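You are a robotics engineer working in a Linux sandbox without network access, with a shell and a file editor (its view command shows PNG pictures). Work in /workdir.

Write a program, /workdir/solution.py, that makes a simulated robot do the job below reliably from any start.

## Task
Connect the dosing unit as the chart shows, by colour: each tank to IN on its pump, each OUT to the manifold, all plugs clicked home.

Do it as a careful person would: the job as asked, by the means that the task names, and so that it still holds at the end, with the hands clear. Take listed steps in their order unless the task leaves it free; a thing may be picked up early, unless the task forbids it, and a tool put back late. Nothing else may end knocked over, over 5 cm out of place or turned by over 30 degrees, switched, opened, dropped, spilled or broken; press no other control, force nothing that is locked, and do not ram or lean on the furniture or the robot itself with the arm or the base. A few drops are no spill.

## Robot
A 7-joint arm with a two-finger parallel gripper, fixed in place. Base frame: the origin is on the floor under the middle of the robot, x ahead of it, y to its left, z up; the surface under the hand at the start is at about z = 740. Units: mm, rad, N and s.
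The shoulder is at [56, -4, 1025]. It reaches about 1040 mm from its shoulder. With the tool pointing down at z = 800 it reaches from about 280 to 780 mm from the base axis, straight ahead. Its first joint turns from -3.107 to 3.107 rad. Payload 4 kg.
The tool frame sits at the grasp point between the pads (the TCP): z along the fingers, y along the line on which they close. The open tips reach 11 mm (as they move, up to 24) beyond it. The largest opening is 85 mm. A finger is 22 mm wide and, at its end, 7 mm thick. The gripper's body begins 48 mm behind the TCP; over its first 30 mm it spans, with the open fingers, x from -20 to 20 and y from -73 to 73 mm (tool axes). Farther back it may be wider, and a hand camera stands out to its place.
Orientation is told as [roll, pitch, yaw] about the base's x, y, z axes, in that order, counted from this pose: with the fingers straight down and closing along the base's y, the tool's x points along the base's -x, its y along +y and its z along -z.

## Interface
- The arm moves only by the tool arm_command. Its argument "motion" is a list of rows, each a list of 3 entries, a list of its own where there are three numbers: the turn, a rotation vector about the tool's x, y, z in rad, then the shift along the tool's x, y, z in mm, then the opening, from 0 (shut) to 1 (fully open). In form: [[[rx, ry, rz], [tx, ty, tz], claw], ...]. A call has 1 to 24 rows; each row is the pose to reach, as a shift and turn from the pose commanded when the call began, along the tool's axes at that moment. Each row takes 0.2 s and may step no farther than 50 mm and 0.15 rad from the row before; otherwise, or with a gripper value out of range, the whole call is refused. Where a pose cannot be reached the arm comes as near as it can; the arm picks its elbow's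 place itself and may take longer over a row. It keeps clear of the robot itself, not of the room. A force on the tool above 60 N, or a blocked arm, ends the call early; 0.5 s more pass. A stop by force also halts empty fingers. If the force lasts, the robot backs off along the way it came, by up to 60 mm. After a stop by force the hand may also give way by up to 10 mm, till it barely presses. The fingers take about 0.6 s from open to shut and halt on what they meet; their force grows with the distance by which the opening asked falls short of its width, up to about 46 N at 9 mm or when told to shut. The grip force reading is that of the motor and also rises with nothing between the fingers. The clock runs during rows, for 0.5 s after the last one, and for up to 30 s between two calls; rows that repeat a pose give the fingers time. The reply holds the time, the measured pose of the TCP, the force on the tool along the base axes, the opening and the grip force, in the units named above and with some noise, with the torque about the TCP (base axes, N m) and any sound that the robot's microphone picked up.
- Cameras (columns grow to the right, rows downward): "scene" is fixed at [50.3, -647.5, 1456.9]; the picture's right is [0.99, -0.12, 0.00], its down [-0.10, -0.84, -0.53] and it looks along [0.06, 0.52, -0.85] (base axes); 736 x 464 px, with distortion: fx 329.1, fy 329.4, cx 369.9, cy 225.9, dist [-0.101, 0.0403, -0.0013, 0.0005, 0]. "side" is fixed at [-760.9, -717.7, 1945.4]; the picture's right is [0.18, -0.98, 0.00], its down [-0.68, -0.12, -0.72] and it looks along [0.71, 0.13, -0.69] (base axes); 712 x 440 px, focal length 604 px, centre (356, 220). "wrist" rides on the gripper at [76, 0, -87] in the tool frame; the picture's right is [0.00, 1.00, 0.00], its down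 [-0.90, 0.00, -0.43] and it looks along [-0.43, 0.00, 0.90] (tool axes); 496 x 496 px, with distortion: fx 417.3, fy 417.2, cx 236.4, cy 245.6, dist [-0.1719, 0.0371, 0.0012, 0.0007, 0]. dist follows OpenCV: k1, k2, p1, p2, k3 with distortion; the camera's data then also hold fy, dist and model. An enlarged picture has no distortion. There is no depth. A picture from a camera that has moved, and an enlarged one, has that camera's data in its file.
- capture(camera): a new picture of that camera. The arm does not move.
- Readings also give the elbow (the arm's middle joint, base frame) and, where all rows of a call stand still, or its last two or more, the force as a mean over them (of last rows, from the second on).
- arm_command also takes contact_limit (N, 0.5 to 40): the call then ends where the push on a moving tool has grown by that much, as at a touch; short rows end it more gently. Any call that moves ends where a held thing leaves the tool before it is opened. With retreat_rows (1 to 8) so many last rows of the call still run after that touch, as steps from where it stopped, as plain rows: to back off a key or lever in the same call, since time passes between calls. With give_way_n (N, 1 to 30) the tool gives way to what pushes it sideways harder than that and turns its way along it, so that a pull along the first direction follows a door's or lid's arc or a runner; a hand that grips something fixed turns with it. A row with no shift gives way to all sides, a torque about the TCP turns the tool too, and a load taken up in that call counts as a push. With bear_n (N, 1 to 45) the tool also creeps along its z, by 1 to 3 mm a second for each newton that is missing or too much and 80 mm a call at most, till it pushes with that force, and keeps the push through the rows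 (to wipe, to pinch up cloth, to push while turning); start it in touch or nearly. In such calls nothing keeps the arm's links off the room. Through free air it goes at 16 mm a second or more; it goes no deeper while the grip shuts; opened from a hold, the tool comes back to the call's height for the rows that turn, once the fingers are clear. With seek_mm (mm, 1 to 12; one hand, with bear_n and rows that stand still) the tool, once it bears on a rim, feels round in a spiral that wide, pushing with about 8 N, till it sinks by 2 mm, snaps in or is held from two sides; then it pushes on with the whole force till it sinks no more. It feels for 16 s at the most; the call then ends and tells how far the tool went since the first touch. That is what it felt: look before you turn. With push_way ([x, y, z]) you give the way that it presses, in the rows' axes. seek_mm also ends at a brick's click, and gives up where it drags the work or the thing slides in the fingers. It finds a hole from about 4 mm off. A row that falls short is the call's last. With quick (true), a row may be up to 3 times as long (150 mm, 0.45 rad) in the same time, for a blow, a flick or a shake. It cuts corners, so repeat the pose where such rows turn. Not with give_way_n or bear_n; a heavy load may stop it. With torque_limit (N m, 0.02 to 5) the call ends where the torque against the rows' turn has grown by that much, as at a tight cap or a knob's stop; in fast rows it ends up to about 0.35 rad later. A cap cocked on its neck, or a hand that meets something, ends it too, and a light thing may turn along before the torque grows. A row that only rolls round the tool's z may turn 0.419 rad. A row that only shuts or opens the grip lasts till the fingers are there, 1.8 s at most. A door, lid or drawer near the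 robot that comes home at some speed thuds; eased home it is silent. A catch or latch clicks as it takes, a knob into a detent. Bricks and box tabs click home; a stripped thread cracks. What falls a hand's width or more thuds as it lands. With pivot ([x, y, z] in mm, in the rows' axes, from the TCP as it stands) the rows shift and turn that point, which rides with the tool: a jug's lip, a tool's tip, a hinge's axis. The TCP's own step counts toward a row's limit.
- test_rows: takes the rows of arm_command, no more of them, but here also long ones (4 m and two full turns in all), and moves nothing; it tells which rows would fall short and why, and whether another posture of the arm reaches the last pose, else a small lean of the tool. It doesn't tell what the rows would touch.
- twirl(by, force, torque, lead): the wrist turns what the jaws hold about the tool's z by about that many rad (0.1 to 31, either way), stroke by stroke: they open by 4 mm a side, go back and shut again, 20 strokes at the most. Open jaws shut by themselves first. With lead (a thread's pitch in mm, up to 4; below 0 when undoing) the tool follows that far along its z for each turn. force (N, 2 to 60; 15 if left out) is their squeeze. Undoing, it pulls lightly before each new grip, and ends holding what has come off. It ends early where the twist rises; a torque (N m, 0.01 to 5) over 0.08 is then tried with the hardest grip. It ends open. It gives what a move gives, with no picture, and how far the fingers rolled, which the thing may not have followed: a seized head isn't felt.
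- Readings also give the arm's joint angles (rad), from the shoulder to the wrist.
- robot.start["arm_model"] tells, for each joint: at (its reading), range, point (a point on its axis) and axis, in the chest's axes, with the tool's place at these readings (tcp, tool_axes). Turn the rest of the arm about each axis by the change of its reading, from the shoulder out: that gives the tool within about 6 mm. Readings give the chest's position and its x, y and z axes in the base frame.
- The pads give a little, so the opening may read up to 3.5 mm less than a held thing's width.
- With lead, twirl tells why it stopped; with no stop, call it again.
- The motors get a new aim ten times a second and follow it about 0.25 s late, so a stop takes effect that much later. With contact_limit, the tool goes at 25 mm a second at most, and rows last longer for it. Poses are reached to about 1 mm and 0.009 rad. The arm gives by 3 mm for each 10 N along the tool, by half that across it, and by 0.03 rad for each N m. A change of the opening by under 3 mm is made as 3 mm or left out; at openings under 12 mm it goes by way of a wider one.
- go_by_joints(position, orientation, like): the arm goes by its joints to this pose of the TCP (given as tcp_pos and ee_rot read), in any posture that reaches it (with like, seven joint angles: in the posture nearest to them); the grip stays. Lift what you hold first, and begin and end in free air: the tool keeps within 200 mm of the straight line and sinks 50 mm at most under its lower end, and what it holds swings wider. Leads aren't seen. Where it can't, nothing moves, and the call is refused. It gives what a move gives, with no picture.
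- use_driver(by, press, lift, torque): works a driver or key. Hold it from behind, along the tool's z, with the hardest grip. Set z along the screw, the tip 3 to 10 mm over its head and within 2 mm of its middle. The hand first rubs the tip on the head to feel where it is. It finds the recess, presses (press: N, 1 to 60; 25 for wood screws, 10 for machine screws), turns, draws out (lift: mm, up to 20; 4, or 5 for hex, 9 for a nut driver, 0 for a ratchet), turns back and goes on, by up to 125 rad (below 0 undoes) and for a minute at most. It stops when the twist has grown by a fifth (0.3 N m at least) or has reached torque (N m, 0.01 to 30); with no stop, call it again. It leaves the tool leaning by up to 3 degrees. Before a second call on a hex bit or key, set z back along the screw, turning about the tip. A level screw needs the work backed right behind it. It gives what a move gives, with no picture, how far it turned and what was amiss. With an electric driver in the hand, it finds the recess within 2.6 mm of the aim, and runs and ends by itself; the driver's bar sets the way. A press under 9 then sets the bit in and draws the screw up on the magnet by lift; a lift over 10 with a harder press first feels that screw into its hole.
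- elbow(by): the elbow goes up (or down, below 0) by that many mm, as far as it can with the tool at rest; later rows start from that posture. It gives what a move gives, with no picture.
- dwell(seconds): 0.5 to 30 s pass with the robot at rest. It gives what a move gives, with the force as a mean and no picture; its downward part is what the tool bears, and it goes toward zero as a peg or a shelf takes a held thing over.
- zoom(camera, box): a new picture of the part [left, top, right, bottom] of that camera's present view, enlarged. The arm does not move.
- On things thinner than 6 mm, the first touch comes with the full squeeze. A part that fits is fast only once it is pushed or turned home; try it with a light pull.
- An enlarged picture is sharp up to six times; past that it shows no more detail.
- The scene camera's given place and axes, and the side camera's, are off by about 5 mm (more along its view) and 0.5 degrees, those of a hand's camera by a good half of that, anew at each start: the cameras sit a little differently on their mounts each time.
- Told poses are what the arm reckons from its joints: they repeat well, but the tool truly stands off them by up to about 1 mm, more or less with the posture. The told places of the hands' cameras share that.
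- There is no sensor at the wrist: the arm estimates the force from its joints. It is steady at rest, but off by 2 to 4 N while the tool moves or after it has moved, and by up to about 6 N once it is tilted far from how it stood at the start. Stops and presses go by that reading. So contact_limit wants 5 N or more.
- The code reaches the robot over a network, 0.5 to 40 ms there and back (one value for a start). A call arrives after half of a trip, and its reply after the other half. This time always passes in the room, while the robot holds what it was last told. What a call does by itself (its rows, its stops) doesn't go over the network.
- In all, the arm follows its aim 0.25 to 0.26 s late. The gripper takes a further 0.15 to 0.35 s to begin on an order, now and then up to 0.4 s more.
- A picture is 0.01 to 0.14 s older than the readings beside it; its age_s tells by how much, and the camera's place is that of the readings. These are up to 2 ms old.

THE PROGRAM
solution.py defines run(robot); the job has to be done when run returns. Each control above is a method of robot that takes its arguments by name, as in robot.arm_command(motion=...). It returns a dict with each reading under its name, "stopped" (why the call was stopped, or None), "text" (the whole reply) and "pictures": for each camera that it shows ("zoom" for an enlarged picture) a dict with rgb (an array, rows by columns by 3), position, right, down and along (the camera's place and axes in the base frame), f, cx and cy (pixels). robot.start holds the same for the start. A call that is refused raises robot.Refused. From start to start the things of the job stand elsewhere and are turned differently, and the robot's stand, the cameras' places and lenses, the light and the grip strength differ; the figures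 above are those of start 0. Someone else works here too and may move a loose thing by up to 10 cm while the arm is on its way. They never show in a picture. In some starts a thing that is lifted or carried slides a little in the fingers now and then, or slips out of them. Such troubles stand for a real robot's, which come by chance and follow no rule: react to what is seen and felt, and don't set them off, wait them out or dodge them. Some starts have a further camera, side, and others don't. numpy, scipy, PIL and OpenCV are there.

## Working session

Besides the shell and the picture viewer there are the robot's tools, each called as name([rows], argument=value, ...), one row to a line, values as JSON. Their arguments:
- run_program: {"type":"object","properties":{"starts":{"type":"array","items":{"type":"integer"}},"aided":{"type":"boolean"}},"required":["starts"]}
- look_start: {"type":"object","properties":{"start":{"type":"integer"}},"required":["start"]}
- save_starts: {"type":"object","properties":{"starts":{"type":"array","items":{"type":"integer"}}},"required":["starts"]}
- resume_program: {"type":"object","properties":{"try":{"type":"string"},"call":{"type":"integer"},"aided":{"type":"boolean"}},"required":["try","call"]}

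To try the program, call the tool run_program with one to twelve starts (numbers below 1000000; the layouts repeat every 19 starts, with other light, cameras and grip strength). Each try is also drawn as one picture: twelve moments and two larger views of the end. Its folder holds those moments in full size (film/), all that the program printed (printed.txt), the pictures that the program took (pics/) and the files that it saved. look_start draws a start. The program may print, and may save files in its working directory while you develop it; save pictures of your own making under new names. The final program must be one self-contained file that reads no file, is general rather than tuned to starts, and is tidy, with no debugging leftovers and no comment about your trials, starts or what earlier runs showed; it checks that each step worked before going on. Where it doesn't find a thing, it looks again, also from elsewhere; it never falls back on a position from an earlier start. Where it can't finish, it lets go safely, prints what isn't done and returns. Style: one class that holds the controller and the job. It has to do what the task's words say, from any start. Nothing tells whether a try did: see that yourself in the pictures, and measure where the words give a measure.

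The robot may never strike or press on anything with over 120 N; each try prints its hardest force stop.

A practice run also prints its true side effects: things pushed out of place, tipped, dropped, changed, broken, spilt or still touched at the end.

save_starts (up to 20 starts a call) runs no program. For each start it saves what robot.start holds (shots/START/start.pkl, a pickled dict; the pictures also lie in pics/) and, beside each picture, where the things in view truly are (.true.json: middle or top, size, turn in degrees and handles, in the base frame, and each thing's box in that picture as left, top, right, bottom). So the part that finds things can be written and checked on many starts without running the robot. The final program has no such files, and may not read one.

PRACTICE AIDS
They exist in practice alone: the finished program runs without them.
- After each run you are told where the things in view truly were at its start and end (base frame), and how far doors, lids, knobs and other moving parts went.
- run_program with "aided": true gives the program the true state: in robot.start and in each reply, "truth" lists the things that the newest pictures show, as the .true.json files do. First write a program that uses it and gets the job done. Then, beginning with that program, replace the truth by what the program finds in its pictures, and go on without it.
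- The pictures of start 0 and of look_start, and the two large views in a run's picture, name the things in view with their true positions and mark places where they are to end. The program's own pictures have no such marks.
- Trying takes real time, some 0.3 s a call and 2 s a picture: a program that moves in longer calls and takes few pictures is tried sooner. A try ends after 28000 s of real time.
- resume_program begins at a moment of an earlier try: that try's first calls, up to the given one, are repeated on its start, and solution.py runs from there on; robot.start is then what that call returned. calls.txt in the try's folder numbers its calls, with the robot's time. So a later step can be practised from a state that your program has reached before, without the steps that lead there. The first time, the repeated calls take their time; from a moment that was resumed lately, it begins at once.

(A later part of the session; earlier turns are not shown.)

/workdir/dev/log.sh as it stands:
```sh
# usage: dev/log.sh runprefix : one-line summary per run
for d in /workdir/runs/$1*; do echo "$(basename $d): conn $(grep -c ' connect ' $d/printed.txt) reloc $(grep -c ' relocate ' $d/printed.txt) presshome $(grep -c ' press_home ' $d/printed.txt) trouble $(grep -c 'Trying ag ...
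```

run_program(starts=[38,39,40,41,42,43,44,45])

```text
start 38: the program ran to its end; ended at 2026 s after 1368 calls; force stops 0; side effects: none; picture: runs/010_start38/film.png
truly, at the start (base frame, mm): blue hose middle [409.0, -88.0, 744.0]; blue hose plug middle [485.0, -193.0, 748.0], turned -164.0 degrees; blue hose plug middle [398.0, -218.0, 748.0], turned -165.0 degrees; yellow hose middle [388.0, -186.0, 747.0]; yellow hose plug middle [470.0, -296.0, 748.0], turned -165.0 degrees; yellow hose plug middle [347.0, -316.0, 748.0], turned -176.0 degrees; green hose middle [365.0, -335.0, 744.0]; green hose plug middle [491.0, -368.0, 748.0], turned -125.0 degrees; green hose plug middle [439.0, -442.0, 748.0], turned -125.0 degrees; yellow hose middle [164.0, -452.0, 746.0]; yellow hose plug middle [291.0, -470.0, 748.0], turned -117.0 degrees; yellow hose plug middle [260.0, -532.0, 748.0], turned -110.0 degrees; green hose middle [89.0, -507.0, 748.0]; green hose plug middle [185.0, -588.0, 748.0], turned -148.0 degrees; green hose plug middle [147.0, -613.0, 748.0], turned -131.0 degrees; blue hose middle [67.0, -572.0, 744.0]
truly, at the end (base frame, mm): blue hose middle [431.0, -340.0, 770.0]; blue hose plug middle [599.0, -310.0, 784.0], turned -134.0 degrees; blue hose plug middle [404.0, -512.0, 785.0], turned -137.0 degrees; yellow hose middle [495.0, -273.0, 771.0]; yellow hose plug middle [663.0, -246.0, 784.0], turned -134.0 degrees; yellow hose plug middle [471.0, -445.0, 785.0], turned -137.0 degrees; green hose middle [396.0, -331.0, 754.0]; green hose plug middle [539.0, -377.0, 785.0], turned -133.0 degrees; green hose plug middle [423.0, -448.0, 749.0], turned -126.0 degrees; yellow hose middle [262.0, -505.0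, 772.0]; yellow hose plug middle [429.0, -472.0, 782.0], turned -133.0 degrees; yellow hose plug middle [239.0, -677.0, 785.0], turned -136.0 degrees; green hose middle [153.0, -602.0, 767.0]; green hose plug middle [304.0, -612.0, 785.0], turned -134.0 degrees; green hose plug middle [161.0, -755.0, 785.0], turned -136.0 degrees; blue hose middle [208.0, -552.0, 772.0]
 gap yellow manifold 1.7
    #1153 gap green OUT 0.7
    #1154 gap green IN 5.5
#1155 t1738 press_home green IN 5.50
    #1159 press 45  snap=False tip [-0.8 13.9 -6.5] -> [-0.  13.9 -8.2] F=[-4.8 30.  12.8] 1s
    #1166 gap green IN 6.3
#1167 t1754 press_home green IN 6.30
    #1177 gap green IN 6.0
#1178 t1769 press_home green IN 6.00
    #1182 press 45  snap=False tip [-0.8 14.  -6. ] -> [ 0.2 13.8 -7.6] F=[-5.  29.3 15. ] 1s
    #1189 gap green IN 6.4
    #1190 gap blue OUT 0.5
    #1194 gap blue IN -0.4
    #1195 gap yellow OUT None
    #1199 gap yellow IN 0.2
    #1203 gap green tank 1.1
    #1207 gap blue tank 6.2
#1208 t1794 press_home blue tank 6.20
    #1215 press 45  snap=False tip [-0.  15.  -6.4] -> [-1.7 14.7 -9. ] F=[ 4.7 29.5 10.6] 1s
    #1222 gap blue tank 6.3
#1223 t1824 press_home blue tank 6.30
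    #1233 gap blue tank 6.1
#1234 t1839 press_home blue tank 6.10
    #1244 gap blue tank 6.2
    #1248 gap yellow tank 5.7
#1249 t1856 press_home yellow tank 5.70
    #1253 press 45  snap=False tip [-0.9 14.1 -6.4] -> [-2.3 14.1 -9.4] F=[ 5.1 29.9 11. ] 1s
    #1260 gap yellow tank 6.2
#1261 t1872 press_home yellow tank 6.20
    #1271 gap yellow tank 6.8
#1272 t1887 press_home yellow tank 6.80
    #1282 gap yellow tank 7.0
    #1290 gap green manifold 1.1
    #1293 n=1 -> y[357, 24, 8]/27°>S s0.55 yellow OUT
#1297 t1923 relocate y[360, 25, 8]/19°>S s0.89 yellow OUT
#1297 t1923 shift grip[383, 83, 25] w6 lean0 y[440, 170, 8]/14° s-1.71
    #1303 grip[383, 83, 25] w6 lean0 dz -0.9 width 5.2
   #1313 go_by_joints heard=thud stopped=None F=[1.6, -0.1, 2.8]
    #1315 n=1 -> y[452, 91, 8]/-15°>S s0.89 yellow OUT
#1319 t1954 relocate y[450, 103, 8]/-17°>S s0.86 yellow OUT
#1319 t1954 shift grip[439, 145, 25] w6 lean0 y[400, 130, 8]/-14° s-0.70
    #1325 grip[439, 145, 25] w6 lean0 dz 0.3 width 4.0
    #1336 n=1 -> y[373, 123, 8]/16°>S s0.86 yellow OUT
#1340 t1985 connect y[374, 124, 8]/15°>S s0.96 yellow OUT
    #1343 2view y[374, 125, 12]/16°>S s0.86 moved [0.  0.5 4.2] pitch 3
    #1348 grip[378, 139, 31] w16 lean32 dz -3.2 width 16.0
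    #1354 held d(along,top,side)=1.9 2.3 0.1 pitch 12.0 yaw 0.3 w=16.0
    #1358 press 20  snap=False tip [-0.5 -4.9 -0.7] -> [-0.2 -6.5 -3.2] F=[-1.2 18.5  5.1] 1s
    #1359 press 32  snap=False tip [-0.2 -6.5 -3.2] -> [-0.5 -8.5 -5.6] F=[-2.5 29.3  7.2] 1s
    #1360 press 45  snap=False tip [-0.5 -8.5 -5.6] -> [ -0.3 -13.6  -7.9] F=[-3.1 37.6  6.5] 1s
    #1364 gap yellow OUT None
END t2026 cpu 63 filled 11

start 39: the program ran to its end; ended at 1960 s after 1304 calls; force stops 0; side effects: none; picture: runs/010_start39/film.png
truly, at the start (base frame, mm): blue hose middle [252.0, 224.0, 744.0]; blue hose plug middle [361.0, 294.0, 748.0], turned -78.0 degrees; blue hose plug middle [380.0, 207.0, 748.0], turned -77.0 degrees; yellow hose middle [340.0, 40.0, 744.0]; yellow hose plug middle [463.0, 70.0, 748.0], turned -97.0 degrees; yellow hose plug middle [458.0, -19.0, 748.0], turned -98.0 degrees; green hose middle [319.0, -72.0, 744.0]; green hose plug middle [457.0, -83.0, 748.0], turned -114.0 degrees; green hose plug middle [382.0, -195.0, 748.0], turned -133.0 degrees; yellow hose middle [360.0, -162.0, 747.0]; yellow hose plug middle [489.0, -128.0, 748.0], turned -95.0 degrees; yellow hose plug middle [473.0, -225.0, 749.0], turned -97.0 degrees; green hose middle [343.0, -251.0, 745.0]; green hose plug middle [463.0, -280.0, 748.0], turned -124.0 degrees; green hose plug middle [438.0, -340.0, 748.0], turned -115.0 degrees; blue hose middle [366.0, -521.0, 744.0]
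truly, at the end (base frame, mm): blue hose middle [448.0, 64.0, 767.0]; blue hose plug middle [548.0, 204.0, 785.0], turned -88.0 degrees; blue hose plug middle [548.0, -76.0, 785.0], turned -92.0 degrees; yellow hose middle [446.0, 156.0, 761.0]; yellow hose plug middle [548.0, 294.0, 785.0], turned -88.0 degrees; yellow hose plug middle [543.0, 18.0, 784.0], turned -91.0 degrees; green hose middle [450.0, -32.0, 765.0]; green hose plug middle [548.0, 115.0, 785.0], turned -88.0 degrees; green hose plug middle [547.0, -170.0, 784.0], turned -90.0 degrees; yellow hose middle [474.0, -171.0, 768.0]; yellow hose plug middle [548.0, -30.0, 785.0], turned -88.0 degrees; yellow hose plug middle [541.0, -309.0, 783.0], turned -94.0 degrees; green hose middle [430.0, -317.0, 762.0]; green hose plug middle [543.0, -218.0, 784.0], turned -88.0 degrees; green hose plug middle [543.0, -420.0, 784.0], turned -90.0 degrees; blue hose middle [440.0, -244.0, 765.0]
0.2 16.9 -3.6] -> [ 1.7 16.9 -5.1] F=[-4.8 25.3  6. ] 1s
    #1100 gap green manifold 8.0
#1101 t1695 press_home green manifold 8.00
    #1105 press 45  snap=False tip [ 0.5 18.1 -3.2] -> [ 2.1 17.9 -5. ] F=[-7.2 27.1  7.7] 1s
    #1112 gap green manifold 7.8
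    #1116 gap yellow manifold 7.3
#1117 t1713 press_home yellow manifold 7.30
    #1121 press 45  snap=False tip [-0.2 17.6 -4.4] -> [ 1.1 17.8 -7. ] F=[-5.2 28.9  9.3] 1s
    #1128 gap yellow manifold 10.1
#1129 t1729 press_home yellow manifold 10.10
    #1139 gap yellow manifold 12.2
#1140 t1744 press_home yellow manifold 12.20
    #1150 gap yellow manifold 11.1
    #1154 gap green OUT 5.9
#1155 t1762 press_home green OUT 5.90
    #1159 press 45  snap=False tip [ 0.3 15.1 -4. ] -> [ 1.2 14.6 -7.1] F=[-2.3 28.1  5.5] 1s
    #1166 gap green OUT 7.5
#1167 t1778 press_home green OUT 7.50
    #1171 press 45  snap=False tip [ 0.8 16.7 -3.6] -> [ 1.7 16.3 -6.3] F=[-2.6 27.9  7.4] 1s
    #1178 gap green OUT 7.8
#1179 t1795 press_home green OUT 7.80
    #1183 press 45  snap=False tip [ 0.7 17.8 -4. ] -> [ 1.7 17.4 -6.3] F=[-2.5 29.7  8.2] 1s
    #1190 gap green OUT 7.3
    #1191 gap green IN 2.1
#1192 t1811 press_home green IN 2.10
    #1196 press 45  snap=True tip [ 0.5 11.3 -4.2] -> [ 0.9 11.4 -6.2] F=[-5.6 29.2  8.3] 1s
    #1203 gap green IN 2.9
#1204 t1828 press_home green IN 2.90
    #1208 press 45  snap=False tip [ 0.7 12.2 -4.1] -> [ 1.  11.9 -5.6] F=[-2.7 30.7  8. ] 1s
    #1215 gap green IN 2.9
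#1216 t1844 press_home green IN 2.90
    #1220 press 45  snap=False tip [ 0.8 12.5 -4. ] -> [ 1.  12.5 -5.9] F=[-4.9 30.5 11. ] 1s
    #1227 gap green IN 2.9
    #1228 gap blue OUT 0.6
    #1232 gap blue IN 0.3
    #1233 gap yellow OUT 0.6
    #1237 gap yellow IN 6.9
#1238 t1866 press_home yellow IN 6.90
Trying again: a move was refused: it found no way there; nothing moved.
#1245 t1877 put_down 
    #1250 gap yellow tank 1.2
    #1254 gap blue tank 0.4
    #1258 gap green tank -0.1
    #1262 gap yellow IN 6.1
#1263 t1896 press_home yellow IN 6.10
    #1267 press 45  snap=False tip [ 0.4 15.2 -4. ] -> [ 0.2 15.4 -6. ] F=[ 2.  29.2  6.4] 1s
    #1274 gap yellow IN 7.0
#1275 t1916 press_home yellow IN 7.00
    #1279 press 45  snap=False tip [ 0.6 16.2 -3.9] -> [-0.  16.  -6.3] F=[ 1.3 30.1 10. ] 1s
    #1286 gap yellow IN 7.1
#1287 t1934 press_home yellow IN 7.10
    #1291 press 45  snap=False tip [ 0.6 16.3 -3.6] -> [ 0.3 16.  -5.7] F=[ 0.4 27.   8. ] 1s
    #1298 gap yellow IN 7.4
END t1960 cpu 45 filled 12

start 40: the program ran to its end; ended at 1606 s after 1083 calls; force stops 0; side effects: none; picture: runs/010_start40/film.png
truly, at the start (base frame, mm): blue hose middle [16.0, 446.0, 743.0]; blue hose plug middle [96.0, 549.0, 748.0], turned -58.0 degrees; blue hose plug middle [143.0, 472.0, 748.0], turned -58.0 degrees; yellow hose middle [200.0, 354.0, 744.0]; yellow hose plug middle [254.0, 472.0, 748.0], turned -45.0 degrees; yellow hose plug middle [318.0, 408.0, 748.0], turned -45.0 degrees; green hose middle [199.0, 442.0, 746.0]; green hose plug middle [273.0, 553.0, 748.0], turned -58.0 degrees; green hose plug middle [321.0, 476.0, 748.0], turned -58.0 degrees; yellow hose middle [331.0, 317.0, 744.0]; yellow hose plug middle [435.0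, 395.0, 748.0], turned -74.0 degrees; yellow hose plug middle [461.0, 308.0, 748.0], turned -74.0 degrees; green hose middle [432.0, 204.0, 746.0]; green hose plug middle [528.0, 301.0, 748.0], turned -63.0 degrees; green hose plug middle [565.0, 192.0, 749.0], turned -75.0 degrees; blue hose middle [525.0, 161.0, 744.0]
truly, at the end (base frame, mm): blue hose middle [268.0, 501.0, 768.0]; blue hose plug middle [239.0, 670.0, 784.0], turned -44.0 degrees; blue hose plug middle [440.0, 474.0, 785.0], turned -47.0 degrees; yellow hose middle [205.0, 566.0, 762.0]; yellow hose plug middle [176.0, 733.0, 784.0], turned -44.0 degrees; yellow hose plug middle [375.0, 542.0, 785.0], turned -47.0 degrees; green hose middle [337.0, 434.0, 767.0]; green hose plug middle [302.0, 605.0, 784.0], turned -43.0 degrees; green hose plug middle [508.0, 409.0, 785.0], turned -47.0 degrees; yellow hose middle [436.0, 338.0, 769.0]; yellow hose plug middle [409.0, 507.0, 785.0], turned -43.0 degrees; yellow hose plug middle [606.0, 310.0, 785.0], turned -47.0 degrees; green hose middle [530.0, 223.0, 763.0]; green hose plug middle [540.0, 373.0, 785.0], turned -44.0 degrees; green hose plug middle [682.0, 230.0, 785.0], turned -46.0 degrees; blue hose middle [482.0, 276.0, 766.0]
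0 gap blue tank 7.1
    #938 n=2 -> b[597, 60, 8]/5°>687 s0.68 blue OUT
Trying again: a plug is no longer where it was seen.
#942 t1434 put_down 
    #947 n=2 -> b[687, 52, 8]/5°>597 s0.78 blue manifold
#951 t1444 connect b[687, 51, 8]/4°>597 s0.80 blue manifold
    #956 2view b[687, 50, 7]/5°>597 s0.85 moved [ 0.2 -0.7 -0.7] pitch -2
    #961 grip[689, 64, 27] w16 lean32 dz -1.1 width 16.0
    #967 held d(along,top,side)=1.1 2.1 -0.6 pitch 1.0 yaw 0.3 w=16.0
    #971 press 20  snap=False tip [ 0.1 -6.3  0.2] -> [ 0.1 -9.  -1.3] F=[-1.9 17.   6.2] 1s
    #972 press 32  snap=False tip [ 0.1 -9.  -1.3] -> [ 0.1 -9.6 -3. ] F=[-4.  30.8 11.5] 1s
    #973 press 45  snap=False tip [ 0.1 -9.6 -3. ] -> [  0.2 -18.5  -6.4] F=[-6.  31.9  6.8] 1s
    #977 gap blue manifold 3.7
    #982 gap blue manifold 3.3
#983 t1483 press_home blue manifold 3.30
    #987 press 45  snap=False tip [ 0.2 11.7 -2.5] -> [ 0.6 11.6 -3.6] F=[-5.  31.6 12.3] 1s
    #994 gap blue manifold 3.5
#995 t1499 press_home blue manifold 3.50
    #1005 gap blue manifold 3.2
#1006 t1513 press_home blue manifold 3.20
    #1010 press 45  snap=False tip [-0.3 11.7 -2. ] -> [ 0.9 11.4 -3.4] F=[-6.5 32.6 13. ] 1s
    #1017 gap blue manifold 3.3
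    #1020 n=1 -> b[575, 46, 8]/2°>S s0.75 blue OUT
#1024 t1537 connect b[575, 45, 8]/2°>S s0.78 blue OUT
    #1029 2view b[575, 44, 6]/0°>S s0.86 moved [-0.2 -1.4 -1.6] pitch -2
    #1034 grip[575, 58, 27] w16 lean32 dz -0.6 width 16.0
    #1040 held d(along,top,side)=-0.9 2.3 -0.2 pitch 0.5 yaw 0.8 w=16.0
    #1044 press 20  snap=False tip [ 0.2 -4.8  0.4] -> [-0.3 -8.5 -0.4] F=[-1.6 14.6  7.4] 1s
    #1045 press 32  snap=False tip [-0.3 -8.5 -0.4] -> [-0.4 -9.5 -2.7] F=[-1.2 30.1 11.5] 1s
    #1046 press 45  snap=False tip [-0.4 -9.5 -2.7] -> [ -0.7 -13.8  -4.9] F=[-0.2 41.2 10.8] 1s
    #1050 gap blue OUT 6.9
    #1055 gap blue OUT 6.7
#1056 t1577 press_home blue OUT 6.70
Trying again: a move was refused: it found no way there; nothing moved.
#1060 t1584 put_down 
    #1063 gap blue OUT 5.3
#1064 t1587 press_home blue OUT 5.30
Trying again: a move was refused: it found no way there; nothing moved.
#1067 t1591 put_down 
    #1070 gap blue OUT 5.3
#1071 t1594 press_home blue OUT 5.30
Trying again: a move was refused: it found no way there; nothing moved.
#1074 t1596 put_down 
    #1077 gap blue OUT 5.3
#1078 t1599 press_home blue OUT 5.30
Trying again: a move was refused: it found no way there; nothing moved.
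#1081 t1602 put_down 
END t1606 cpu 47 filled 12

start 41: the program ran to its end; ended at 1951 s after 1350 calls; force stops 0; side effects: none; picture: runs/010_start41/film.png
truly, at the start (base frame, mm): blue hose middle [282.0, 283.0, 743.0]; blue hose plug middle [399.0, 340.0, 748.0], turned -84.0 degrees; blue hose plug middle [408.0, 251.0, 748.0], turned -84.0 degrees; yellow hose middle [388.0, 166.0, 744.0]; yellow hose plug middle [508.0, 216.0, 748.0], turned -88.0 degrees; yellow hose plug middle [512.0, 126.0, 748.0], turned -88.0 degrees; green hose middle [361.0, 125.0, 746.0]; green hose plug middle [484.0, 162.0, 748.0], turned -93.0 degrees; green hose plug middle [482.0, 79.0, 748.0], turned -91.0 degrees; yellow hose middle [419.0, 29.0, 744.0]; yellow hose plug middle [556.0, 26.0, 748.0], turned -122.0 degrees; yellow hose plug middle [509.0, -50.0, 748.0], turned -122.0 degrees; green hose middle [376.0, -187.0, 744.0]; green hose plug middle [475.0, -103.0, 748.0], turned -70.0 degrees; green hose plug middle [506.0, -187.0, 748.0], turned -70.0 degrees; blue hose middle [390.0, -313.0, 744.0]
truly, at the end (base frame, mm): blue hose middle [494.0, 212.0, 768.0]; blue hose plug middle [592.0, 354.0, 784.0], turned -89.0 degrees; blue hose plug middle [596.0, 74.0, 784.0], turned -91.0 degrees; yellow hose middle [493.0, 305.0, 761.0]; yellow hose plug middle [593.0, 444.0, 784.0], turned -89.0 degrees; yellow hose plug middle [593.0, 168.0, 784.0], turned -91.0 degrees; green hose middle [498.0, 122.0, 765.0]; green hose plug middle [598.0, 264.0, 785.0], turned -88.0 degrees; green hose plug middle [595.0, -20.0, 784.0], turned -91.0 degrees; yellow hose middle [501.0, -31.0, 772.0]; yellow hose plug middle [598.0, 121.0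, 784.0], turned -90.0 degrees; yellow hose plug middle [592.0, -160.0, 784.0], turned -90.0 degrees; green hose middle [480.0, -168.0, 763.0]; green hose plug middle [593.0, -68.0, 784.0], turned -90.0 degrees; green hose plug middle [592.0, -270.0, 784.0], turned -90.0 degrees; blue hose middle [487.0, -88.0, 769.0]
lue IN 1.90
Trying again: a move was refused: it found no way there; nothing moved.
#1110 t1613 put_down 
    #1115 gap yellow tank 6.5
#1116 t1628 press_home yellow tank 6.50
    #1126 gap yellow tank 7.0
#1127 t1641 press_home yellow tank 7.00
    #1137 gap yellow tank 7.4
#1138 t1654 press_home yellow tank 7.40
    #1148 gap yellow tank 7.2
    #1152 gap blue tank 6.4
#1153 t1669 press_home blue tank 6.40
    #1157 press 45  snap=False tip [-0.6 14.6 -2.6] -> [-2.2 14.5 -5. ] F=[ 3.2 27.8 10.4] 1s
    #1164 gap blue tank 7.8
#1165 t1686 press_home blue tank 7.80
    #1175 gap blue tank 7.8
#1176 t1700 press_home blue tank 7.80
    #1186 gap blue tank 7.9
    #1190 gap green tank 0.2
    #1194 gap yellow IN 5.5
#1195 t1718 press_home yellow IN 5.50
    #1199 press 45  snap=False tip [-0.9 14.4 -2.9] -> [-1.6 14.2 -5.2] F=[ 1.7 31.  11.8] 1s
    #1206 gap yellow IN 6.6
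#1207 t1736 press_home yellow IN 6.60
    #1211 press 45  snap=False tip [-0.9 14.3 -2.8] -> [-1.3 14.5 -4.7] F=[ 2.7 27.2 11.4] 1s
    #1218 gap yellow IN 6.0
#1219 t1754 press_home yellow IN 6.00
    #1223 press 45  snap=False tip [-0.4 14.3 -2.7] -> [-1.4 14.3 -5.1] F=[ 2.  28.2 11.3] 1s
    #1230 gap yellow IN 7.0
    #1231 gap yellow OUT 1.6
#1232 t1771 press_home yellow OUT 1.60
    #1236 press 45  snap=False tip [-0.8  9.8 -2.8] -> [-1.1  9.8 -3.8] F=[ 2.7 29.5 14.1] 1s
    #1243 gap yellow OUT 1.8
#1244 t1788 press_home yellow OUT 1.80
    #1248 press 45  snap=False tip [-0.3 10.1 -3. ] -> [-1.  10.1 -4. ] F=[ 3.8 31.1 14.5] 1s
    #1255 gap yellow OUT 1.7
#1256 t1805 press_home yellow OUT 1.70
    #1260 press 45  snap=False tip [-1.2 10.1 -2.9] -> [-1.2 10.1 -3.9] F=[ 2.9 29.9 13.4] 1s
    #1267 gap yellow OUT 1.6
    #1268 gap blue IN 2.1
#1269 t1822 press_home blue IN 2.10
    #1273 press 45  snap=False tip [-0.6 10.6 -2.7] -> [-1.2 10.5 -5.3] F=[ 0.8 32.5  9.2] 1s
    #1280 gap blue IN 3.5
#1281 t1840 press_home blue IN 3.50
    #1285 press 45  snap=False tip [-0.6 11.8 -2.2] -> [-1.  11.8 -4.1] F=[ 0.2 29.  13.7] 1s
    #1292 gap blue IN 4.0
#1293 t1856 press_home blue IN 4.00
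    #1297 press 45  snap=False tip [-0.7 12.8 -2.5] -> [-1.5 12.6 -4.2] F=[ 0.9 30.7 13.3] 1s
    #1304 gap blue IN 3.7
    #1312 gap green manifold 6.7
#1313 t1891 press_home green manifold 6.70
    #1323 gap green manifold 7.1
#1324 t1905 press_home green manifold 7.10
    #1334 gap green manifold 7.1
#1335 t1919 press_home green manifold 7.10
    #1345 gap green manifold 7.5
END t1951 cpu 41 filled 12

start 42: the program ran to its end; ended at 1683 s after 1163 calls; force stops 0; side effects: none; picture: runs/010_start42/film.png
truly, at the start (base frame, mm): blue hose middle [93.0, 304.0, 739.0]; blue hose plug middle [141.0, 426.0, 748.0], turned -40.0 degrees; blue hose plug middle [197.0, 372.0, 749.0], turned -36.0 degrees; yellow hose middle [184.0, 380.0, 744.0]; yellow hose plug middle [253.0, 490.0, 748.0], turned -52.0 degrees; yellow hose plug middle [309.0, 419.0, 748.0], turned -53.0 degrees; green hose middle [283.0, 317.0, 744.0]; green hose plug middle [377.0, 393.0, 748.0], turned -73.0 degrees; green hose plug middle [412.0, 337.0, 748.0], turned -64.0 degrees; yellow hose middle [424.0, 146.0, 744.0]; yellow hose plug middle [444.0, 274.0, 748.0], turned -29.0 degrees; yellow hose plug middle [523.0, 230.0, 748.0], turned -29.0 degrees; green hose middle [543.0, 48.0, 744.0]; green hose plug middle [553.0, 178.0, 748.0], turned -24.0 degrees; green hose plug middle [635.0, 140.0, 748.0], turned -24.0 degrees; blue hose middle [634.0, -36.0, 744.0]
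truly, at the end (base frame, mm): blue hose middle [340.0, 431.0, 770.0]; blue hose plug middle [313.0, 603.0, 785.0], turned -44.0 degrees; blue hose plug middle [508.0, 401.0, 784.0], turned -46.0 degrees; yellow hose middle [275.0, 497.0, 764.0]; yellow hose plug middle [246.0, 664.0, 784.0], turned -46.0 degrees; yellow hose plug middle [445.0, 471.0, 785.0], turned -47.0 degrees; green hose middle [408.0, 369.0, 761.0]; green hose plug middle [374.0, 537.0, 784.0], turned -45.0 degrees; green hose plug middle [578.0, 338.0, 785.0], turned -46.0 degrees; yellow hose middle [554.0, 262.0, 776.0]; yellow hose plug middle [479.0, 437.0, 785.0], turned -43.0 degrees; yellow hose plug middle [672.0, 234.0, 784.0], turned -42.0 degrees; green hose middle [610.0, 145.0, 779.0]; green hose plug middle [609.0, 301.0, 784.0], turned -44.0 degrees; green hose plug middle [752.0, 158.0, 784.0], turned -43.0 degrees; blue hose middle [549.0, 214.0, 770.0]
manifold 9.00
    #942 gap yellow manifold 8.8
    #946 gap green OUT 6.4
#947 t1395 press_home green OUT 6.40
    #951 press 45  snap=False tip [ 0.1 16.9 -1.7] -> [ 1.3 16.7 -3.6] F=[-5.8 32.5 10.6] 1s
    #958 gap green OUT 6.9
#959 t1412 press_home green OUT 6.90
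    #969 gap green OUT 6.7
#970 t1426 press_home green OUT 6.70
    #974 press 45  snap=False tip [ 0.6 16.5 -1.2] -> [ 1.3 16.4 -3. ] F=[-6.4 30.5 11.8] 1s
    #981 gap green OUT 7.1
    #982 gap green IN 1.0
    #986 gap blue OUT -1.2
    #987 gap blue IN 3.4
#988 t1444 press_home blue IN 3.40
    #992 press 45  snap=False tip [ 0.1 13.6 -2.1] -> [ 0.2 13.4 -5.3] F=[-4.1 31.4  7.7] 1s
    #999 gap blue IN 5.3
#1000 t1461 press_home blue IN 5.30
    #1004 press 45  snap=False tip [ 0.5 15.4 -1.6] -> [ 0.3 15.3 -4.3] F=[-3.9 31.9 10.9] 1s
    #1011 gap blue IN 6.1
#1012 t1478 press_home blue IN 6.10
    #1016 press 45  snap=False tip [-0.  16.1 -1.3] -> [ 0.2 16.  -3.6] F=[-4.  31.2 10.1] 1s
    #1023 gap blue IN 6.3
    #1024 gap yellow OUT 1.0
    #1028 gap yellow IN 0.7
    #1032 gap green tank 4.2
#1033 t1502 press_home green tank 4.20
    #1039 press 45  snap=False tip [ 0.6 14.4 -1.7] -> [-0.2 14.2 -3.8] F=[ 3.1 32.1 10.5] 1s
    #1046 gap green tank 5.4
#1047 t1532 press_home green tank 5.40
    #1057 gap green tank 5.5
#1058 t1547 press_home green tank 5.50
    #1062 press 45  snap=False tip [ 0.5 15.4 -1.9] -> [-0.  15.2 -3.4] F=[ 2.2 32.9 11.2] 1s
    #1069 gap green tank 5.3
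    #1073 gap blue tank -0.2
    #1077 gap yellow tank 5.9
#1078 t1567 press_home yellow tank 5.90
    #1082 press 45  snap=False tip [ 0.7 15.3 -1.5] -> [-1.1 15.3 -3.4] F=[ 4.7 28.4  8.2] 1s
    #1089 gap yellow tank 6.6
#1090 t1583 press_home yellow tank 6.60
    #1100 gap yellow tank 6.6
#1101 t1597 press_home yellow tank 6.60
    #1105 press 45  snap=False tip [ 0.3 16.5 -1.6] -> [-0.8 16.3 -3.2] F=[ 5.3 29.2  7.5] 1s
    #1112 gap yellow tank 6.5
    #1122 gap green manifold 5.6
#1123 t1623 press_home green manifold 5.60
    #1129 press 45  snap=False tip [ 0.3 15.7 -1.4] -> [ 1.3 15.5 -3.7] F=[-8.5 29.7  9.4] 1s
    #1136 gap green manifold 7.2
#1137 t1647 press_home green manifold 7.20
    #1141 press 45  snap=False tip [ 0.4 17.  -1.5] -> [ 1.6 17.  -2.9] F=[-9.6 29.8 11.1] 1s
    #1148 gap green manifold 7.3
#1149 t1663 press_home green manifold 7.30
    #1153 press 45  snap=False tip [ 0.4 17.4 -1.4] -> [ 1.6 17.3 -2.9] F=[-8.9 29.4 10.4] 1s
    #1160 gap green manifold 6.9
END t1683 cpu 37 filled 12

start 43: the program crashed; ended at 105 s after 57 calls; force stops 0; side effects: none; picture: runs/010_start43/film.png
truly, at the start (base frame, mm): blue hose middle [9.0, 618.0, 744.0]; blue hose plug middle [97.0, 714.0, 748.0], turned -63.0 degrees; blue hose plug middle [138.0, 634.0, 748.0], turned -63.0 degrees; yellow hose middle [127.0, 491.0, 744.0]; yellow hose plug middle [188.0, 606.0, 748.0], turned -49.0 degrees; yellow hose plug middle [248.0, 538.0, 748.0], turned -49.0 degrees; green hose middle [237.0, 420.0, 746.0]; green hose plug middle [315.0, 528.0, 748.0], turned -54.0 degrees; green hose plug middle [362.0, 449.0, 748.0], turned -56.0 degrees; yellow hose middle [292.0, 386.0, 744.0]; yellow hose plug middle [349.0, 508.0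, 748.0], turned -43.0 degrees; yellow hose plug middle [405.0, 440.0, 748.0], turned -42.0 degrees; green hose middle [406.0, 274.0, 744.0]; green hose plug middle [498.0, 366.0, 748.0], turned -65.0 degrees; green hose plug middle [536.0, 284.0, 748.0], turned -65.0 degrees; blue hose middle [538.0, 100.0, 744.0]
truly, at the end (base frame, mm): blue hose middle [9.0, 618.0, 744.0]; blue hose plug middle [97.0, 714.0, 748.0], turned -63.0 degrees; blue hose plug middle [138.0, 634.0, 748.0], turned -63.0 degrees; yellow hose middle [127.0, 491.0, 744.0]; yellow hose plug middle [188.0, 606.0, 748.0], turned -49.0 degrees; yellow hose plug middle [248.0, 538.0, 748.0], turned -49.0 degrees; green hose middle [237.0, 420.0, 746.0]; green hose plug middle [315.0, 528.0, 748.0], turned -54.0 degrees; green hose plug middle [362.0, 449.0, 748.0], turned -56.0 degrees; yellow hose middle [292.0, 386.0, 744.0]; yellow hose plug middle [349.0, 508.0, 748.0], turned -43.0 degrees; yellow hose plug middle [405.0, 440.0, 748.0], turned -42.0 degrees; green hose middle [406.0, 274.0, 744.0]; green hose plug middle [498.0, 366.0, 748.0], turned -65.0 degrees; green hose plug middle [536.0, 284.0, 748.0], turned -65.0 degrees; blue hose middle [538.0, 100.0, 744.0]
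END t105 cpu 2 filled 0
Traceback (most recent call last):
  File "solution.py", line 1528, in run
    job.run()
    ~~~~~~~^^
  File "solution.py", line 1439, in run
    self.calibrate(self.find_sockets())
                   ~~~~~~~~~~~~~~~~~^^
  File "solution.py", line 619, in find_sockets
    raise Trouble("the twelve sockets were not found")
<run_path>.Trouble: the twelve sockets were not found

start 44: the program ran to its end; ended at 2443 s after 1628 calls; force stops 0; side effects: none; picture: runs/010_start44/film.png
truly, at the start (base frame, mm): blue hose middle [120.0, 406.0, 745.0]; blue hose plug middle [171.0, 524.0, 748.0], turned -43.0 degrees; blue hose plug middle [229.0, 473.0, 749.0], turned -38.0 degrees; yellow hose middle [207.0, 477.0, 744.0]; yellow hose plug middle [240.0, 602.0, 748.0], turned -35.0 degrees; yellow hose plug middle [314.0, 551.0, 748.0], turned -35.0 degrees; green hose middle [338.0, 202.0, 746.0]; green hose plug middle [373.0, 324.0, 748.0], turned -33.0 degrees; green hose plug middle [421.0, 294.0, 748.0], turned -23.0 degrees; yellow hose middle [397.0, 224.0, 744.0]; yellow hose plug middle [452.0, 348.0, 748.0], turned -44.0 degrees; yellow hose plug middle [521.0, 266.0, 748.0], turned -48.0 degrees; green hose middle [493.0, 100.0, 744.0]; green hose plug middle [546.0, 219.0, 748.0], turned -44.0 degrees; green hose plug middle [610.0, 156.0, 748.0], turned -44.0 degrees; blue hose middle [532.0, -64.0, 743.0]
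truly, at the end (base frame, mm): blue hose middle [300.0, 470.0, 770.0]; blue hose plug middle [278.0, 638.0, 785.0], turned -44.0 degrees; blue hose plug middle [471.0, 435.0, 784.0], turned -48.0 degrees; yellow hose middle [240.0, 533.0, 762.0]; yellow hose plug middle [211.0, 699.0, 784.0], turned -46.0 degrees; yellow hose plug middle [410.0, 506.0, 785.0], turned -47.0 degrees; green hose middle [374.0, 398.0, 766.0]; green hose plug middle [338.0, 569.0, 784.0], turned -42.0 degrees; green hose plug middle [543.0, 373.0, 784.0], turned -45.0 degrees; yellow hose middle [474.0, 304.0, 762.0]; yellow hose plug middle [444.0, 472.0, 785.0], turned -43.0 degrees; yellow hose plug middle [642.0, 274.0, 784.0], turned -45.0 degrees; green hose middle [569.0, 187.0, 763.0]; green hose plug middle [577.0, 339.0, 785.0], turned -44.0 degrees; green hose plug middle [720.0, 196.0, 784.0], turned -44.0 degrees; blue hose middle [520.0, 243.0, 769.0]
 green IN 1.70
    #1439 press 45  snap=False tip [-0.5 13.4 -3.8] -> [-0.2 13.6 -4.9] F=[-2.7 31.  10.3] 1s
    #1446 gap green IN 1.7
#1447 t2209 press_home green IN 1.70
    #1451 press 45  snap=False tip [-0.4 14.1 -3.4] -> [ 0.1 14.1 -4.7] F=[-2.9 33.9 12.1] 1s
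    #1458 gap green IN 2.1
    #1459 gap green OUT 1.3
    #1463 gap yellow manifold 1.4
#1464 t2229 press_home yellow manifold 1.40
    #1468 press 45  snap=False tip [-0.7 13.2 -3.8] -> [ 0.1 13.1 -5.2] F=[-5.4 32.8 10.5] 1s
    #1475 gap yellow manifold 2.1
#1476 t2245 press_home yellow manifold 2.10
    #1480 press 45  snap=False tip [-0.9 14.1 -3.5] -> [ 0.2 14.  -4.5] F=[-5.1 32.5 10.7] 1s
    #1487 gap yellow manifold 2.5
#1488 t2261 press_home yellow manifold 2.50
    #1492 press 45  snap=False tip [-0.2 14.2 -3.8] -> [ 0.3 14.2 -4.5] F=[-3.9 30.8 11.9] 1s
    #1499 gap yellow manifold 2.5
    #1503 gap blue manifold 2.0
#1504 t2280 press_home blue manifold 2.00
    #1508 press 45  snap=False tip [-0.9 14.  -3.5] -> [ 0.1 13.8 -4.4] F=[-6.7 32.1 10.1] 1s
    #1515 gap blue manifold 2.3
#1516 t2296 press_home blue manifold 2.30
    #1520 press 45  snap=False tip [-0.6 14.7 -3.7] -> [ 0.4 14.8 -4.5] F=[-4.9 33.2 10.9] 1s
    #1527 gap blue manifold 2.2
#1528 t2312 press_home blue manifold 2.20
    #1532 press 45  snap=False tip [-1.2 14.4 -3. ] -> [ 0.2 14.3 -4.2] F=[-5.2 31.2 10.1] 1s
    #1539 gap blue manifold 2.1
    #1543 gap green manifold 2.7
#1544 t2330 press_home green manifold 2.70
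    #1548 press 45  snap=False tip [-0.7 14.4 -3.1] -> [ 0.5 14.5 -4.1] F=[-7.  32.1  9.6] 1s
    #1555 gap green manifold 2.6
#1556 t2345 press_home green manifold 2.60
    #1560 press 45  snap=False tip [-1.  14.4 -3.6] -> [ 0.1 14.3 -4.3] F=[-6.8 28.1  9.5] 1s
    #1567 gap green manifold 2.8
#1568 t2361 press_home green manifold 2.80
    #1572 press 45  snap=False tip [-0.6 14.5 -3.1] -> [ 0.2 14.5 -4. ] F=[-7.  27.9  9.2] 1s
    #1579 gap green manifold 2.7
    #1589 gap yellow tank 5.5
#1590 t2391 press_home yellow tank 5.50
    #1594 press 45  snap=False tip [-0.7 18.2 -3.3] -> [-2.1 17.8 -5.1] F=[ 9.2 27.8  9.6] 1s
    #1601 gap yellow tank 5.4
#1602 t2407 press_home yellow tank 5.40
    #1606 press 45  snap=False tip [-0.1 18.  -3.5] -> [-2.3 17.8 -5.1] F=[ 8.5 27.9  6.5] 1s
    #1613 gap yellow tank 5.2
#1614 t2423 press_home yellow tank 5.20
    #1618 press 45  snap=False tip [-0.3 17.3 -3.6] -> [-1.8 17.4 -5. ] F=[ 8.5 26.4  6.6] 1s
    #1625 gap yellow tank 5.6
END t2443 cpu 49 filled 12

start 45: the program ran to its end; ended at 2093 s after 1460 calls; force stops 0; side effects: none; picture: runs/010_start45/film.png
truly, at the start (base frame, mm): blue hose middle [59.0, 498.0, 746.0]; blue hose plug middle [74.0, 627.0, 748.0], turned -25.0 degrees; blue hose plug middle [130.0, 597.0, 749.0], turned -16.0 degrees; yellow hose middle [65.0, 532.0, 748.0]; yellow hose plug middle [142.0, 640.0, 749.0], turned -54.0 degrees; yellow hose plug middle [190.0, 559.0, 748.0], turned -57.0 degrees; green hose middle [241.0, 329.0, 744.0]; green hose plug middle [288.0, 450.0, 748.0], turned -41.0 degrees; green hose plug middle [356.0, 390.0, 748.0], turned -40.0 degrees; yellow hose middle [323.0, 315.0, 746.0]; yellow hose plug middle [348.0, 441.0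, 748.0], turned -31.0 degrees; yellow hose plug middle [424.0, 398.0, 748.0], turned -31.0 degrees; green hose middle [375.0, 174.0, 744.0]; green hose plug middle [391.0, 303.0, 748.0], turned -27.0 degrees; green hose plug middle [471.0, 262.0, 748.0], turned -27.0 degrees; blue hose middle [557.0, 112.0, 744.0]
truly, at the end (base frame, mm): blue hose middle [198.0, 571.0, 771.0]; blue hose plug middle [168.0, 741.0, 784.0], turned -44.0 degrees; blue hose plug middle [366.0, 541.0, 784.0], turned -47.0 degrees; yellow hose middle [132.0, 638.0, 765.0]; yellow hose plug middle [107.0, 807.0, 784.0], turned -46.0 degrees; yellow hose plug middle [301.0, 609.0, 784.0], turned -46.0 degrees; green hose middle [266.0, 509.0, 762.0]; green hose plug middle [232.0, 677.0, 784.0], turned -45.0 degrees; green hose plug middle [437.0, 479.0, 785.0], turned -46.0 degrees; yellow hose middle [361.0, 407.0, 763.0]; yellow hose plug middle [334.0, 575.0, 784.0], turned -44.0 degrees; yellow hose plug middle [531.0, 377.0, 784.0], turned -46.0 degrees; green hose middle [457.0, 291.0, 762.0]; green hose plug middle [467.0, 442.0, 784.0], turned -45.0 degrees; green hose plug middle [609.0, 299.0, 784.0], turned -46.0 degrees; blue hose middle [409.0, 350.0, 764.0]

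#1234 t1800 press_home blue IN 7.60
    #1238 press 45  snap=False tip [-1.  17.1 -2.8] -> [-1.5 17.  -6.5] F=[ 3.4 31.1  7.2] 1s
    #1245 gap blue IN 7.9
#1246 t1818 press_home blue IN 7.90
    #1256 gap blue IN 8.1
#1257 t1833 press_home blue IN 8.10
    #1267 gap blue IN 8.2
    #1268 gap yellow OUT 6.4
#1269 t1848 press_home yellow OUT 6.40
    #1273 press 45  snap=False tip [ 0.  16.4 -3.2] -> [-1.8 16.2 -6.5] F=[ 4.9 32.8  7.6] 1s
    #1280 gap yellow OUT 7.4
#1281 t1864 press_home yellow OUT 7.40
    #1291 gap yellow OUT 7.3
#1292 t1880 press_home yellow OUT 7.30
    #1302 gap yellow OUT 7.5
    #1303 gap yellow IN 5.4
#1304 t1894 press_home yellow IN 5.40
    #1308 press 45  snap=False tip [-0.6 15.2 -2.6] -> [-1.5 15.2 -4.9] F=[ 6.3 31.3  7.5] 1s
    #1315 gap yellow IN 6.0
#1316 t1911 press_home yellow IN 6.00
    #1320 press 45  snap=False tip [-0.8 15.8 -3.3] -> [-1.5 15.8 -4.7] F=[ 5.9 33.1  8.6] 1s
    #1327 gap yellow IN 6.0
#1328 t1928 press_home yellow IN 6.00
    #1332 press 45  snap=False tip [-0.6 15.3 -3.3] -> [-1.5 15.  -4.5] F=[ 7.4 31.5  8. ] 1s
    #1339 gap yellow IN 6.3
    #1343 gap green tank 6.3
#1344 t1946 press_home green tank 6.30
    #1348 press 45  snap=False tip [ 0.2 15.7 -3.1] -> [-2.  15.6 -4.9] F=[ 7.5 29.6  4.9] 1s
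    #1355 gap green tank 7.3
#1356 t1962 press_home green tank 7.30
    #1360 press 45  snap=False tip [-0.2 16.8 -3.6] -> [-2.1 16.5 -4.8] F=[ 9.5 29.1  8.2] 1s
    #1367 gap green tank 7.2
#1368 t1977 press_home green tank 7.20
    #1378 gap green tank 7.1
    #1382 gap blue tank 6.5
#1383 t1993 press_home blue tank 6.50
    #1387 press 45  snap=False tip [-0.3 16.4 -3.4] -> [-2.6 16.6 -5.2] F=[ 8.5 28.9  7. ] 1s
    #1394 gap blue tank 6.4
#1395 t2010 press_home blue tank 6.40
    #1399 press 45  snap=False tip [-0.7 16.  -3.2] -> [-2.5 15.7 -5.2] F=[ 8.2 28.3  6.9] 1s
    #1406 gap blue tank 6.7
#1407 t2026 press_home blue tank 6.70
    #1417 gap blue tank 7.1
    #1421 gap yellow tank 2.6
#1422 t2042 press_home yellow tank 2.60
    #1426 press 45  snap=False tip [-0.5 12.4 -3.1] -> [-2.1 12.4 -4.2] F=[10.7 27.7  5.7] 1s
    #1433 gap yellow tank 2.9
#1434 t2058 press_home yellow tank 2.90
    #1438 press 45  snap=False tip [-0.  12.3 -2.9] -> [-1.9 12.4 -4. ] F=[12.  26.6  5.5] 1s
    #1445 gap yellow tank 3.3
#1446 t2074 press_home yellow tank 3.30
    #1450 press 45  snap=False tip [-0.3 12.6 -3.4] -> [-2.  12.6 -4.5] F=[10.1 27.5  6.7] 1s
    #1457 gap yellow tank 3.2
END t2092 cpu 43 filled 12
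```

```bash
cd /workdir
sh dev/log.sh 010; for s in 39 41; do grep -A3 -E ' held ' runs/010_start$s/printed.txt | grep -E 'held|press (20|32|45)' | cut -c5-120 | head -22; echo; done
```

```text
010_start38: conn 16 reloc 13 presshome 35 trouble 3 pop 0 END t2026 cpu 63 filled 11 
010_start39: conn 12 reloc 5 presshome 49 trouble 2 pop 0 END t1960 cpu 45 filled 12 
010_start40: conn 14 reloc 6 presshome 31 trouble 7 pop 0 END t1606 cpu 47 filled 12 
010_start41: conn 13 reloc 3 presshome 58 trouble 2 pop 0 END t1951 cpu 41 filled 12 
010_start42: conn 15 reloc 2 presshome 38 trouble 3 pop 0 END t1683 cpu 37 filled 12 
010_start43: conn 0 reloc 0 presshome 0 trouble 0 pop 0 END t105 cpu 2 filled 0 Traceback (most recent call last):
010_start44: conn 16 reloc 7 presshome 62 trouble 3 pop 0 END t2443 cpu 49 filled 12 
010_start45: conn 12 reloc 2 presshome 72 trouble 0 pop 0 END t2092 cpu 43 filled 12 
#93 held d(along,top,side)=0.2 0.7 0.3 pitch 0.8 yaw 0.3 w=16.0
#97 press 20  snap=False tip [-0.5 -4.   0. ] -> [-0.3 -5.1 -3. ] F=[ 0.6 15.8  4. ] 1s
#98 press 32  snap=False tip [-0.3 -5.1 -3. ] -> [-0.7 -8.5 -5.4] F=[ 2.3 28.9  5.6] 1s
#99 press 45  snap=False tip [-0.7 -8.5 -5.4] -> [ -0.7 -14.4  -7.5] F=[ 2.3 39.9  6.1] 1s
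#170 held d(along,top,side)=0.9 -0.3 -0.1 pitch 0.4 yaw -0.1 w=15.6
#174 press 20  snap=False tip [-0.3 -6.1 -0.2] -> [-0.3 -9.9 -0.4] F=[ 2.5 15.1  4.7] 1s
#175 press 32  snap=False tip [-0.3 -9.9 -0.4] -> [ -0.6 -12.4  -2.9] F=[ 5.2 27.5  6.5] 1s
#176 press 45  snap=True tip [ -0.6 -12.4  -2.9] -> [ -0.5 -17.6  -3.8] F=[ 7.6 40.   8.4] 1s
#246 held d(along,top,side)=0.8 0.5 -0.0 pitch 1.2 yaw 0.2 w=16.0
#250 press 20  snap=False tip [-0.3 -6.3 -0.5] -> [ -0.4 -10.2  -0.5] F=[-0.7 13.7  4.6] 1s
#251 press 32  snap=False tip [ -0.4 -10.2  -0.5] -> [ -0.2 -13.8  -3.2] F=[-3.  24.5  5.3] 1s
#252 press 45  snap=True tip [ -0.2 -13.8  -3.2] -> [ -0.4 -16.4  -3.8] F=[-4.6 42.  11.7] 1s
#324 held d(along,top,side)=2.0 -0.2 -0.3 pitch -2.9 yaw 0.1 w=15.6
#328 press 20  snap=False tip [-0.2 -6.3 -0.4] -> [ -0.2 -10.   -0.7] F=[-3.5 14.5  4.6] 1s
#329 press 32  snap=False tip [ -0.2 -10.   -0.7] -> [  0.1 -11.6  -3.1] F=[-6.7 30.1  6.6] 1s
#330 press 45  snap=False tip [  0.1 -11.6  -3.1] -> [  0.2 -13.2  -4.5] F=[-10.2  41.9   9.6] 1s
#440 held d(along,top,side)=2.9 -1.2 -0.3 pitch 1.3 yaw 0.2 w=16.0
#444 press 20  snap=False tip [-0.  -6.6  0.4] -> [  0.2 -10.5  -1.4] F=[-1.3 14.4  4.2] 1s
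#445 press 32  snap=False tip [  0.2 -10.5  -1.4] -> [  0.2 -11.3  -4.1] F=[-2.5 29.8  9.2] 1s
#446 press 45  snap=False tip [  0.2 -11.3  -4.1] -> [ -0.  -19.8  -7.6] F=[-2.1 32.9  2.8] 1s
#517 held d(along,top,side)=-2.2 0.6 0.0 pitch -0.2 yaw 0.1 w=16.0
#521 press 20 {'seek_mm': 4} snap=False tip [-0.8 -1.5 -0. ] -> [-0.2 -6.8  1.3] F=[-2.6  8.7 -5.4] 17s

#63 held d(along,top,side)=0.9 0.1 0.4 pitch 1.1 yaw -0.4 w=16.0
#67 press 20  snap=False tip [-0.2 -5.5  0. ] -> [-0.2 -9.5 -1.8] F=[-0.5 13.3  3.5] 1s
#68 press 32  snap=False tip [-0.2 -9.5 -1.8] -> [ -0.2 -10.2  -3.4] F=[ 2.2 29.8  8.9] 1s
#69 press 45  snap=False tip [ -0.2 -10.2  -3.4] -> [ -0.2 -17.7  -7.1] F=[ 3.9 35.1  6.3] 1s
#140 held d(along,top,side)=1.0 1.4 0.6 pitch 0.3 yaw 0.2 w=16.0
#144 press 20  snap=False tip [-0.4 -5.6 -0.6] -> [-0.5 -9.7 -0.5] F=[ 3.  13.1  6.7] 1s
#145 press 32  snap=False tip [-0.5 -9.7 -0.5] -> [ -0.9 -11.3  -2.7] F=[ 8.8 29.1  9.5] 1s
#146 press 45  snap=False tip [ -0.9 -11.3  -2.7] -> [ -1.  -13.4  -4.3] F=[13.2 40.7 11.1] 1s
148 arm_command heard=None stopped=stopped in row 3: the held thing left the tool; the commanded pose is  F=[-0.8, 0
#214 held d(along,top,side)=0.4 0.3 0.5 pitch 1.3 yaw -0.9 w=16.0
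#218 press 20  snap=False tip [-0.1 -8.1 -0.3] -> [-0.1 -9.3 -1.4] F=[-2.6 17.7  6.3] 1s
#219 press 32  snap=False tip [-0.1 -9.3 -1.4] -> [ 0.1 -9.9 -2.9] F=[-0.7 30.7 10.6] 1s
#220 press 45  snap=True tip [ 0.1 -9.9 -2.9] -> [  0.1 -18.8  -5.5] F=[ 0.5 32.   6.3] 1s
#253 held d(along,top,side)=1.9 0.1 0.6 pitch 0.9 yaw -0.0 w=16.0
#257 press 20  snap=False tip [-0.1 -6.3 -0.4] -> [ -0.1 -10.4  -1.4] F=[-0.2 13.   5. ] 1s
#258 press 32  snap=False tip [ -0.1 -10.4  -1.4] -> [  0.  -11.2  -3.4] F=[-2.2 31.4 12.8] 1s
#259 press 45  snap=False tip [  0.  -11.2  -3.4] -> [  0.2 -14.9  -5.2] F=[-2.6 38.9 11.8] 1s
#336 held d(along,top,side)=1.1 1.0 0.5 pitch 0.5 yaw -0.2 w=16.0
#340 press 20  snap=False tip [-0.  -4.4 -0.1] -> [-0.1 -8.5 -0.6] F=[-0.7 12.7  4.6] 1s
#341 press 32  snap=False tip [-0.1 -8.5 -0.6] -> [-0.4 -9.  -3.1] F=[-0.3 29.7 11.2] 1s
#342 press 45  snap=False tip [-0.4 -9.  -3.1] -> [ -0.1 -16.7  -6. ] F=[ 0.2 32.9  8.1] 1s
#445 held d(along,top,side)=-0.1 4.2 0.8 pitch 1.8 yaw 0.2 w=16.0
```

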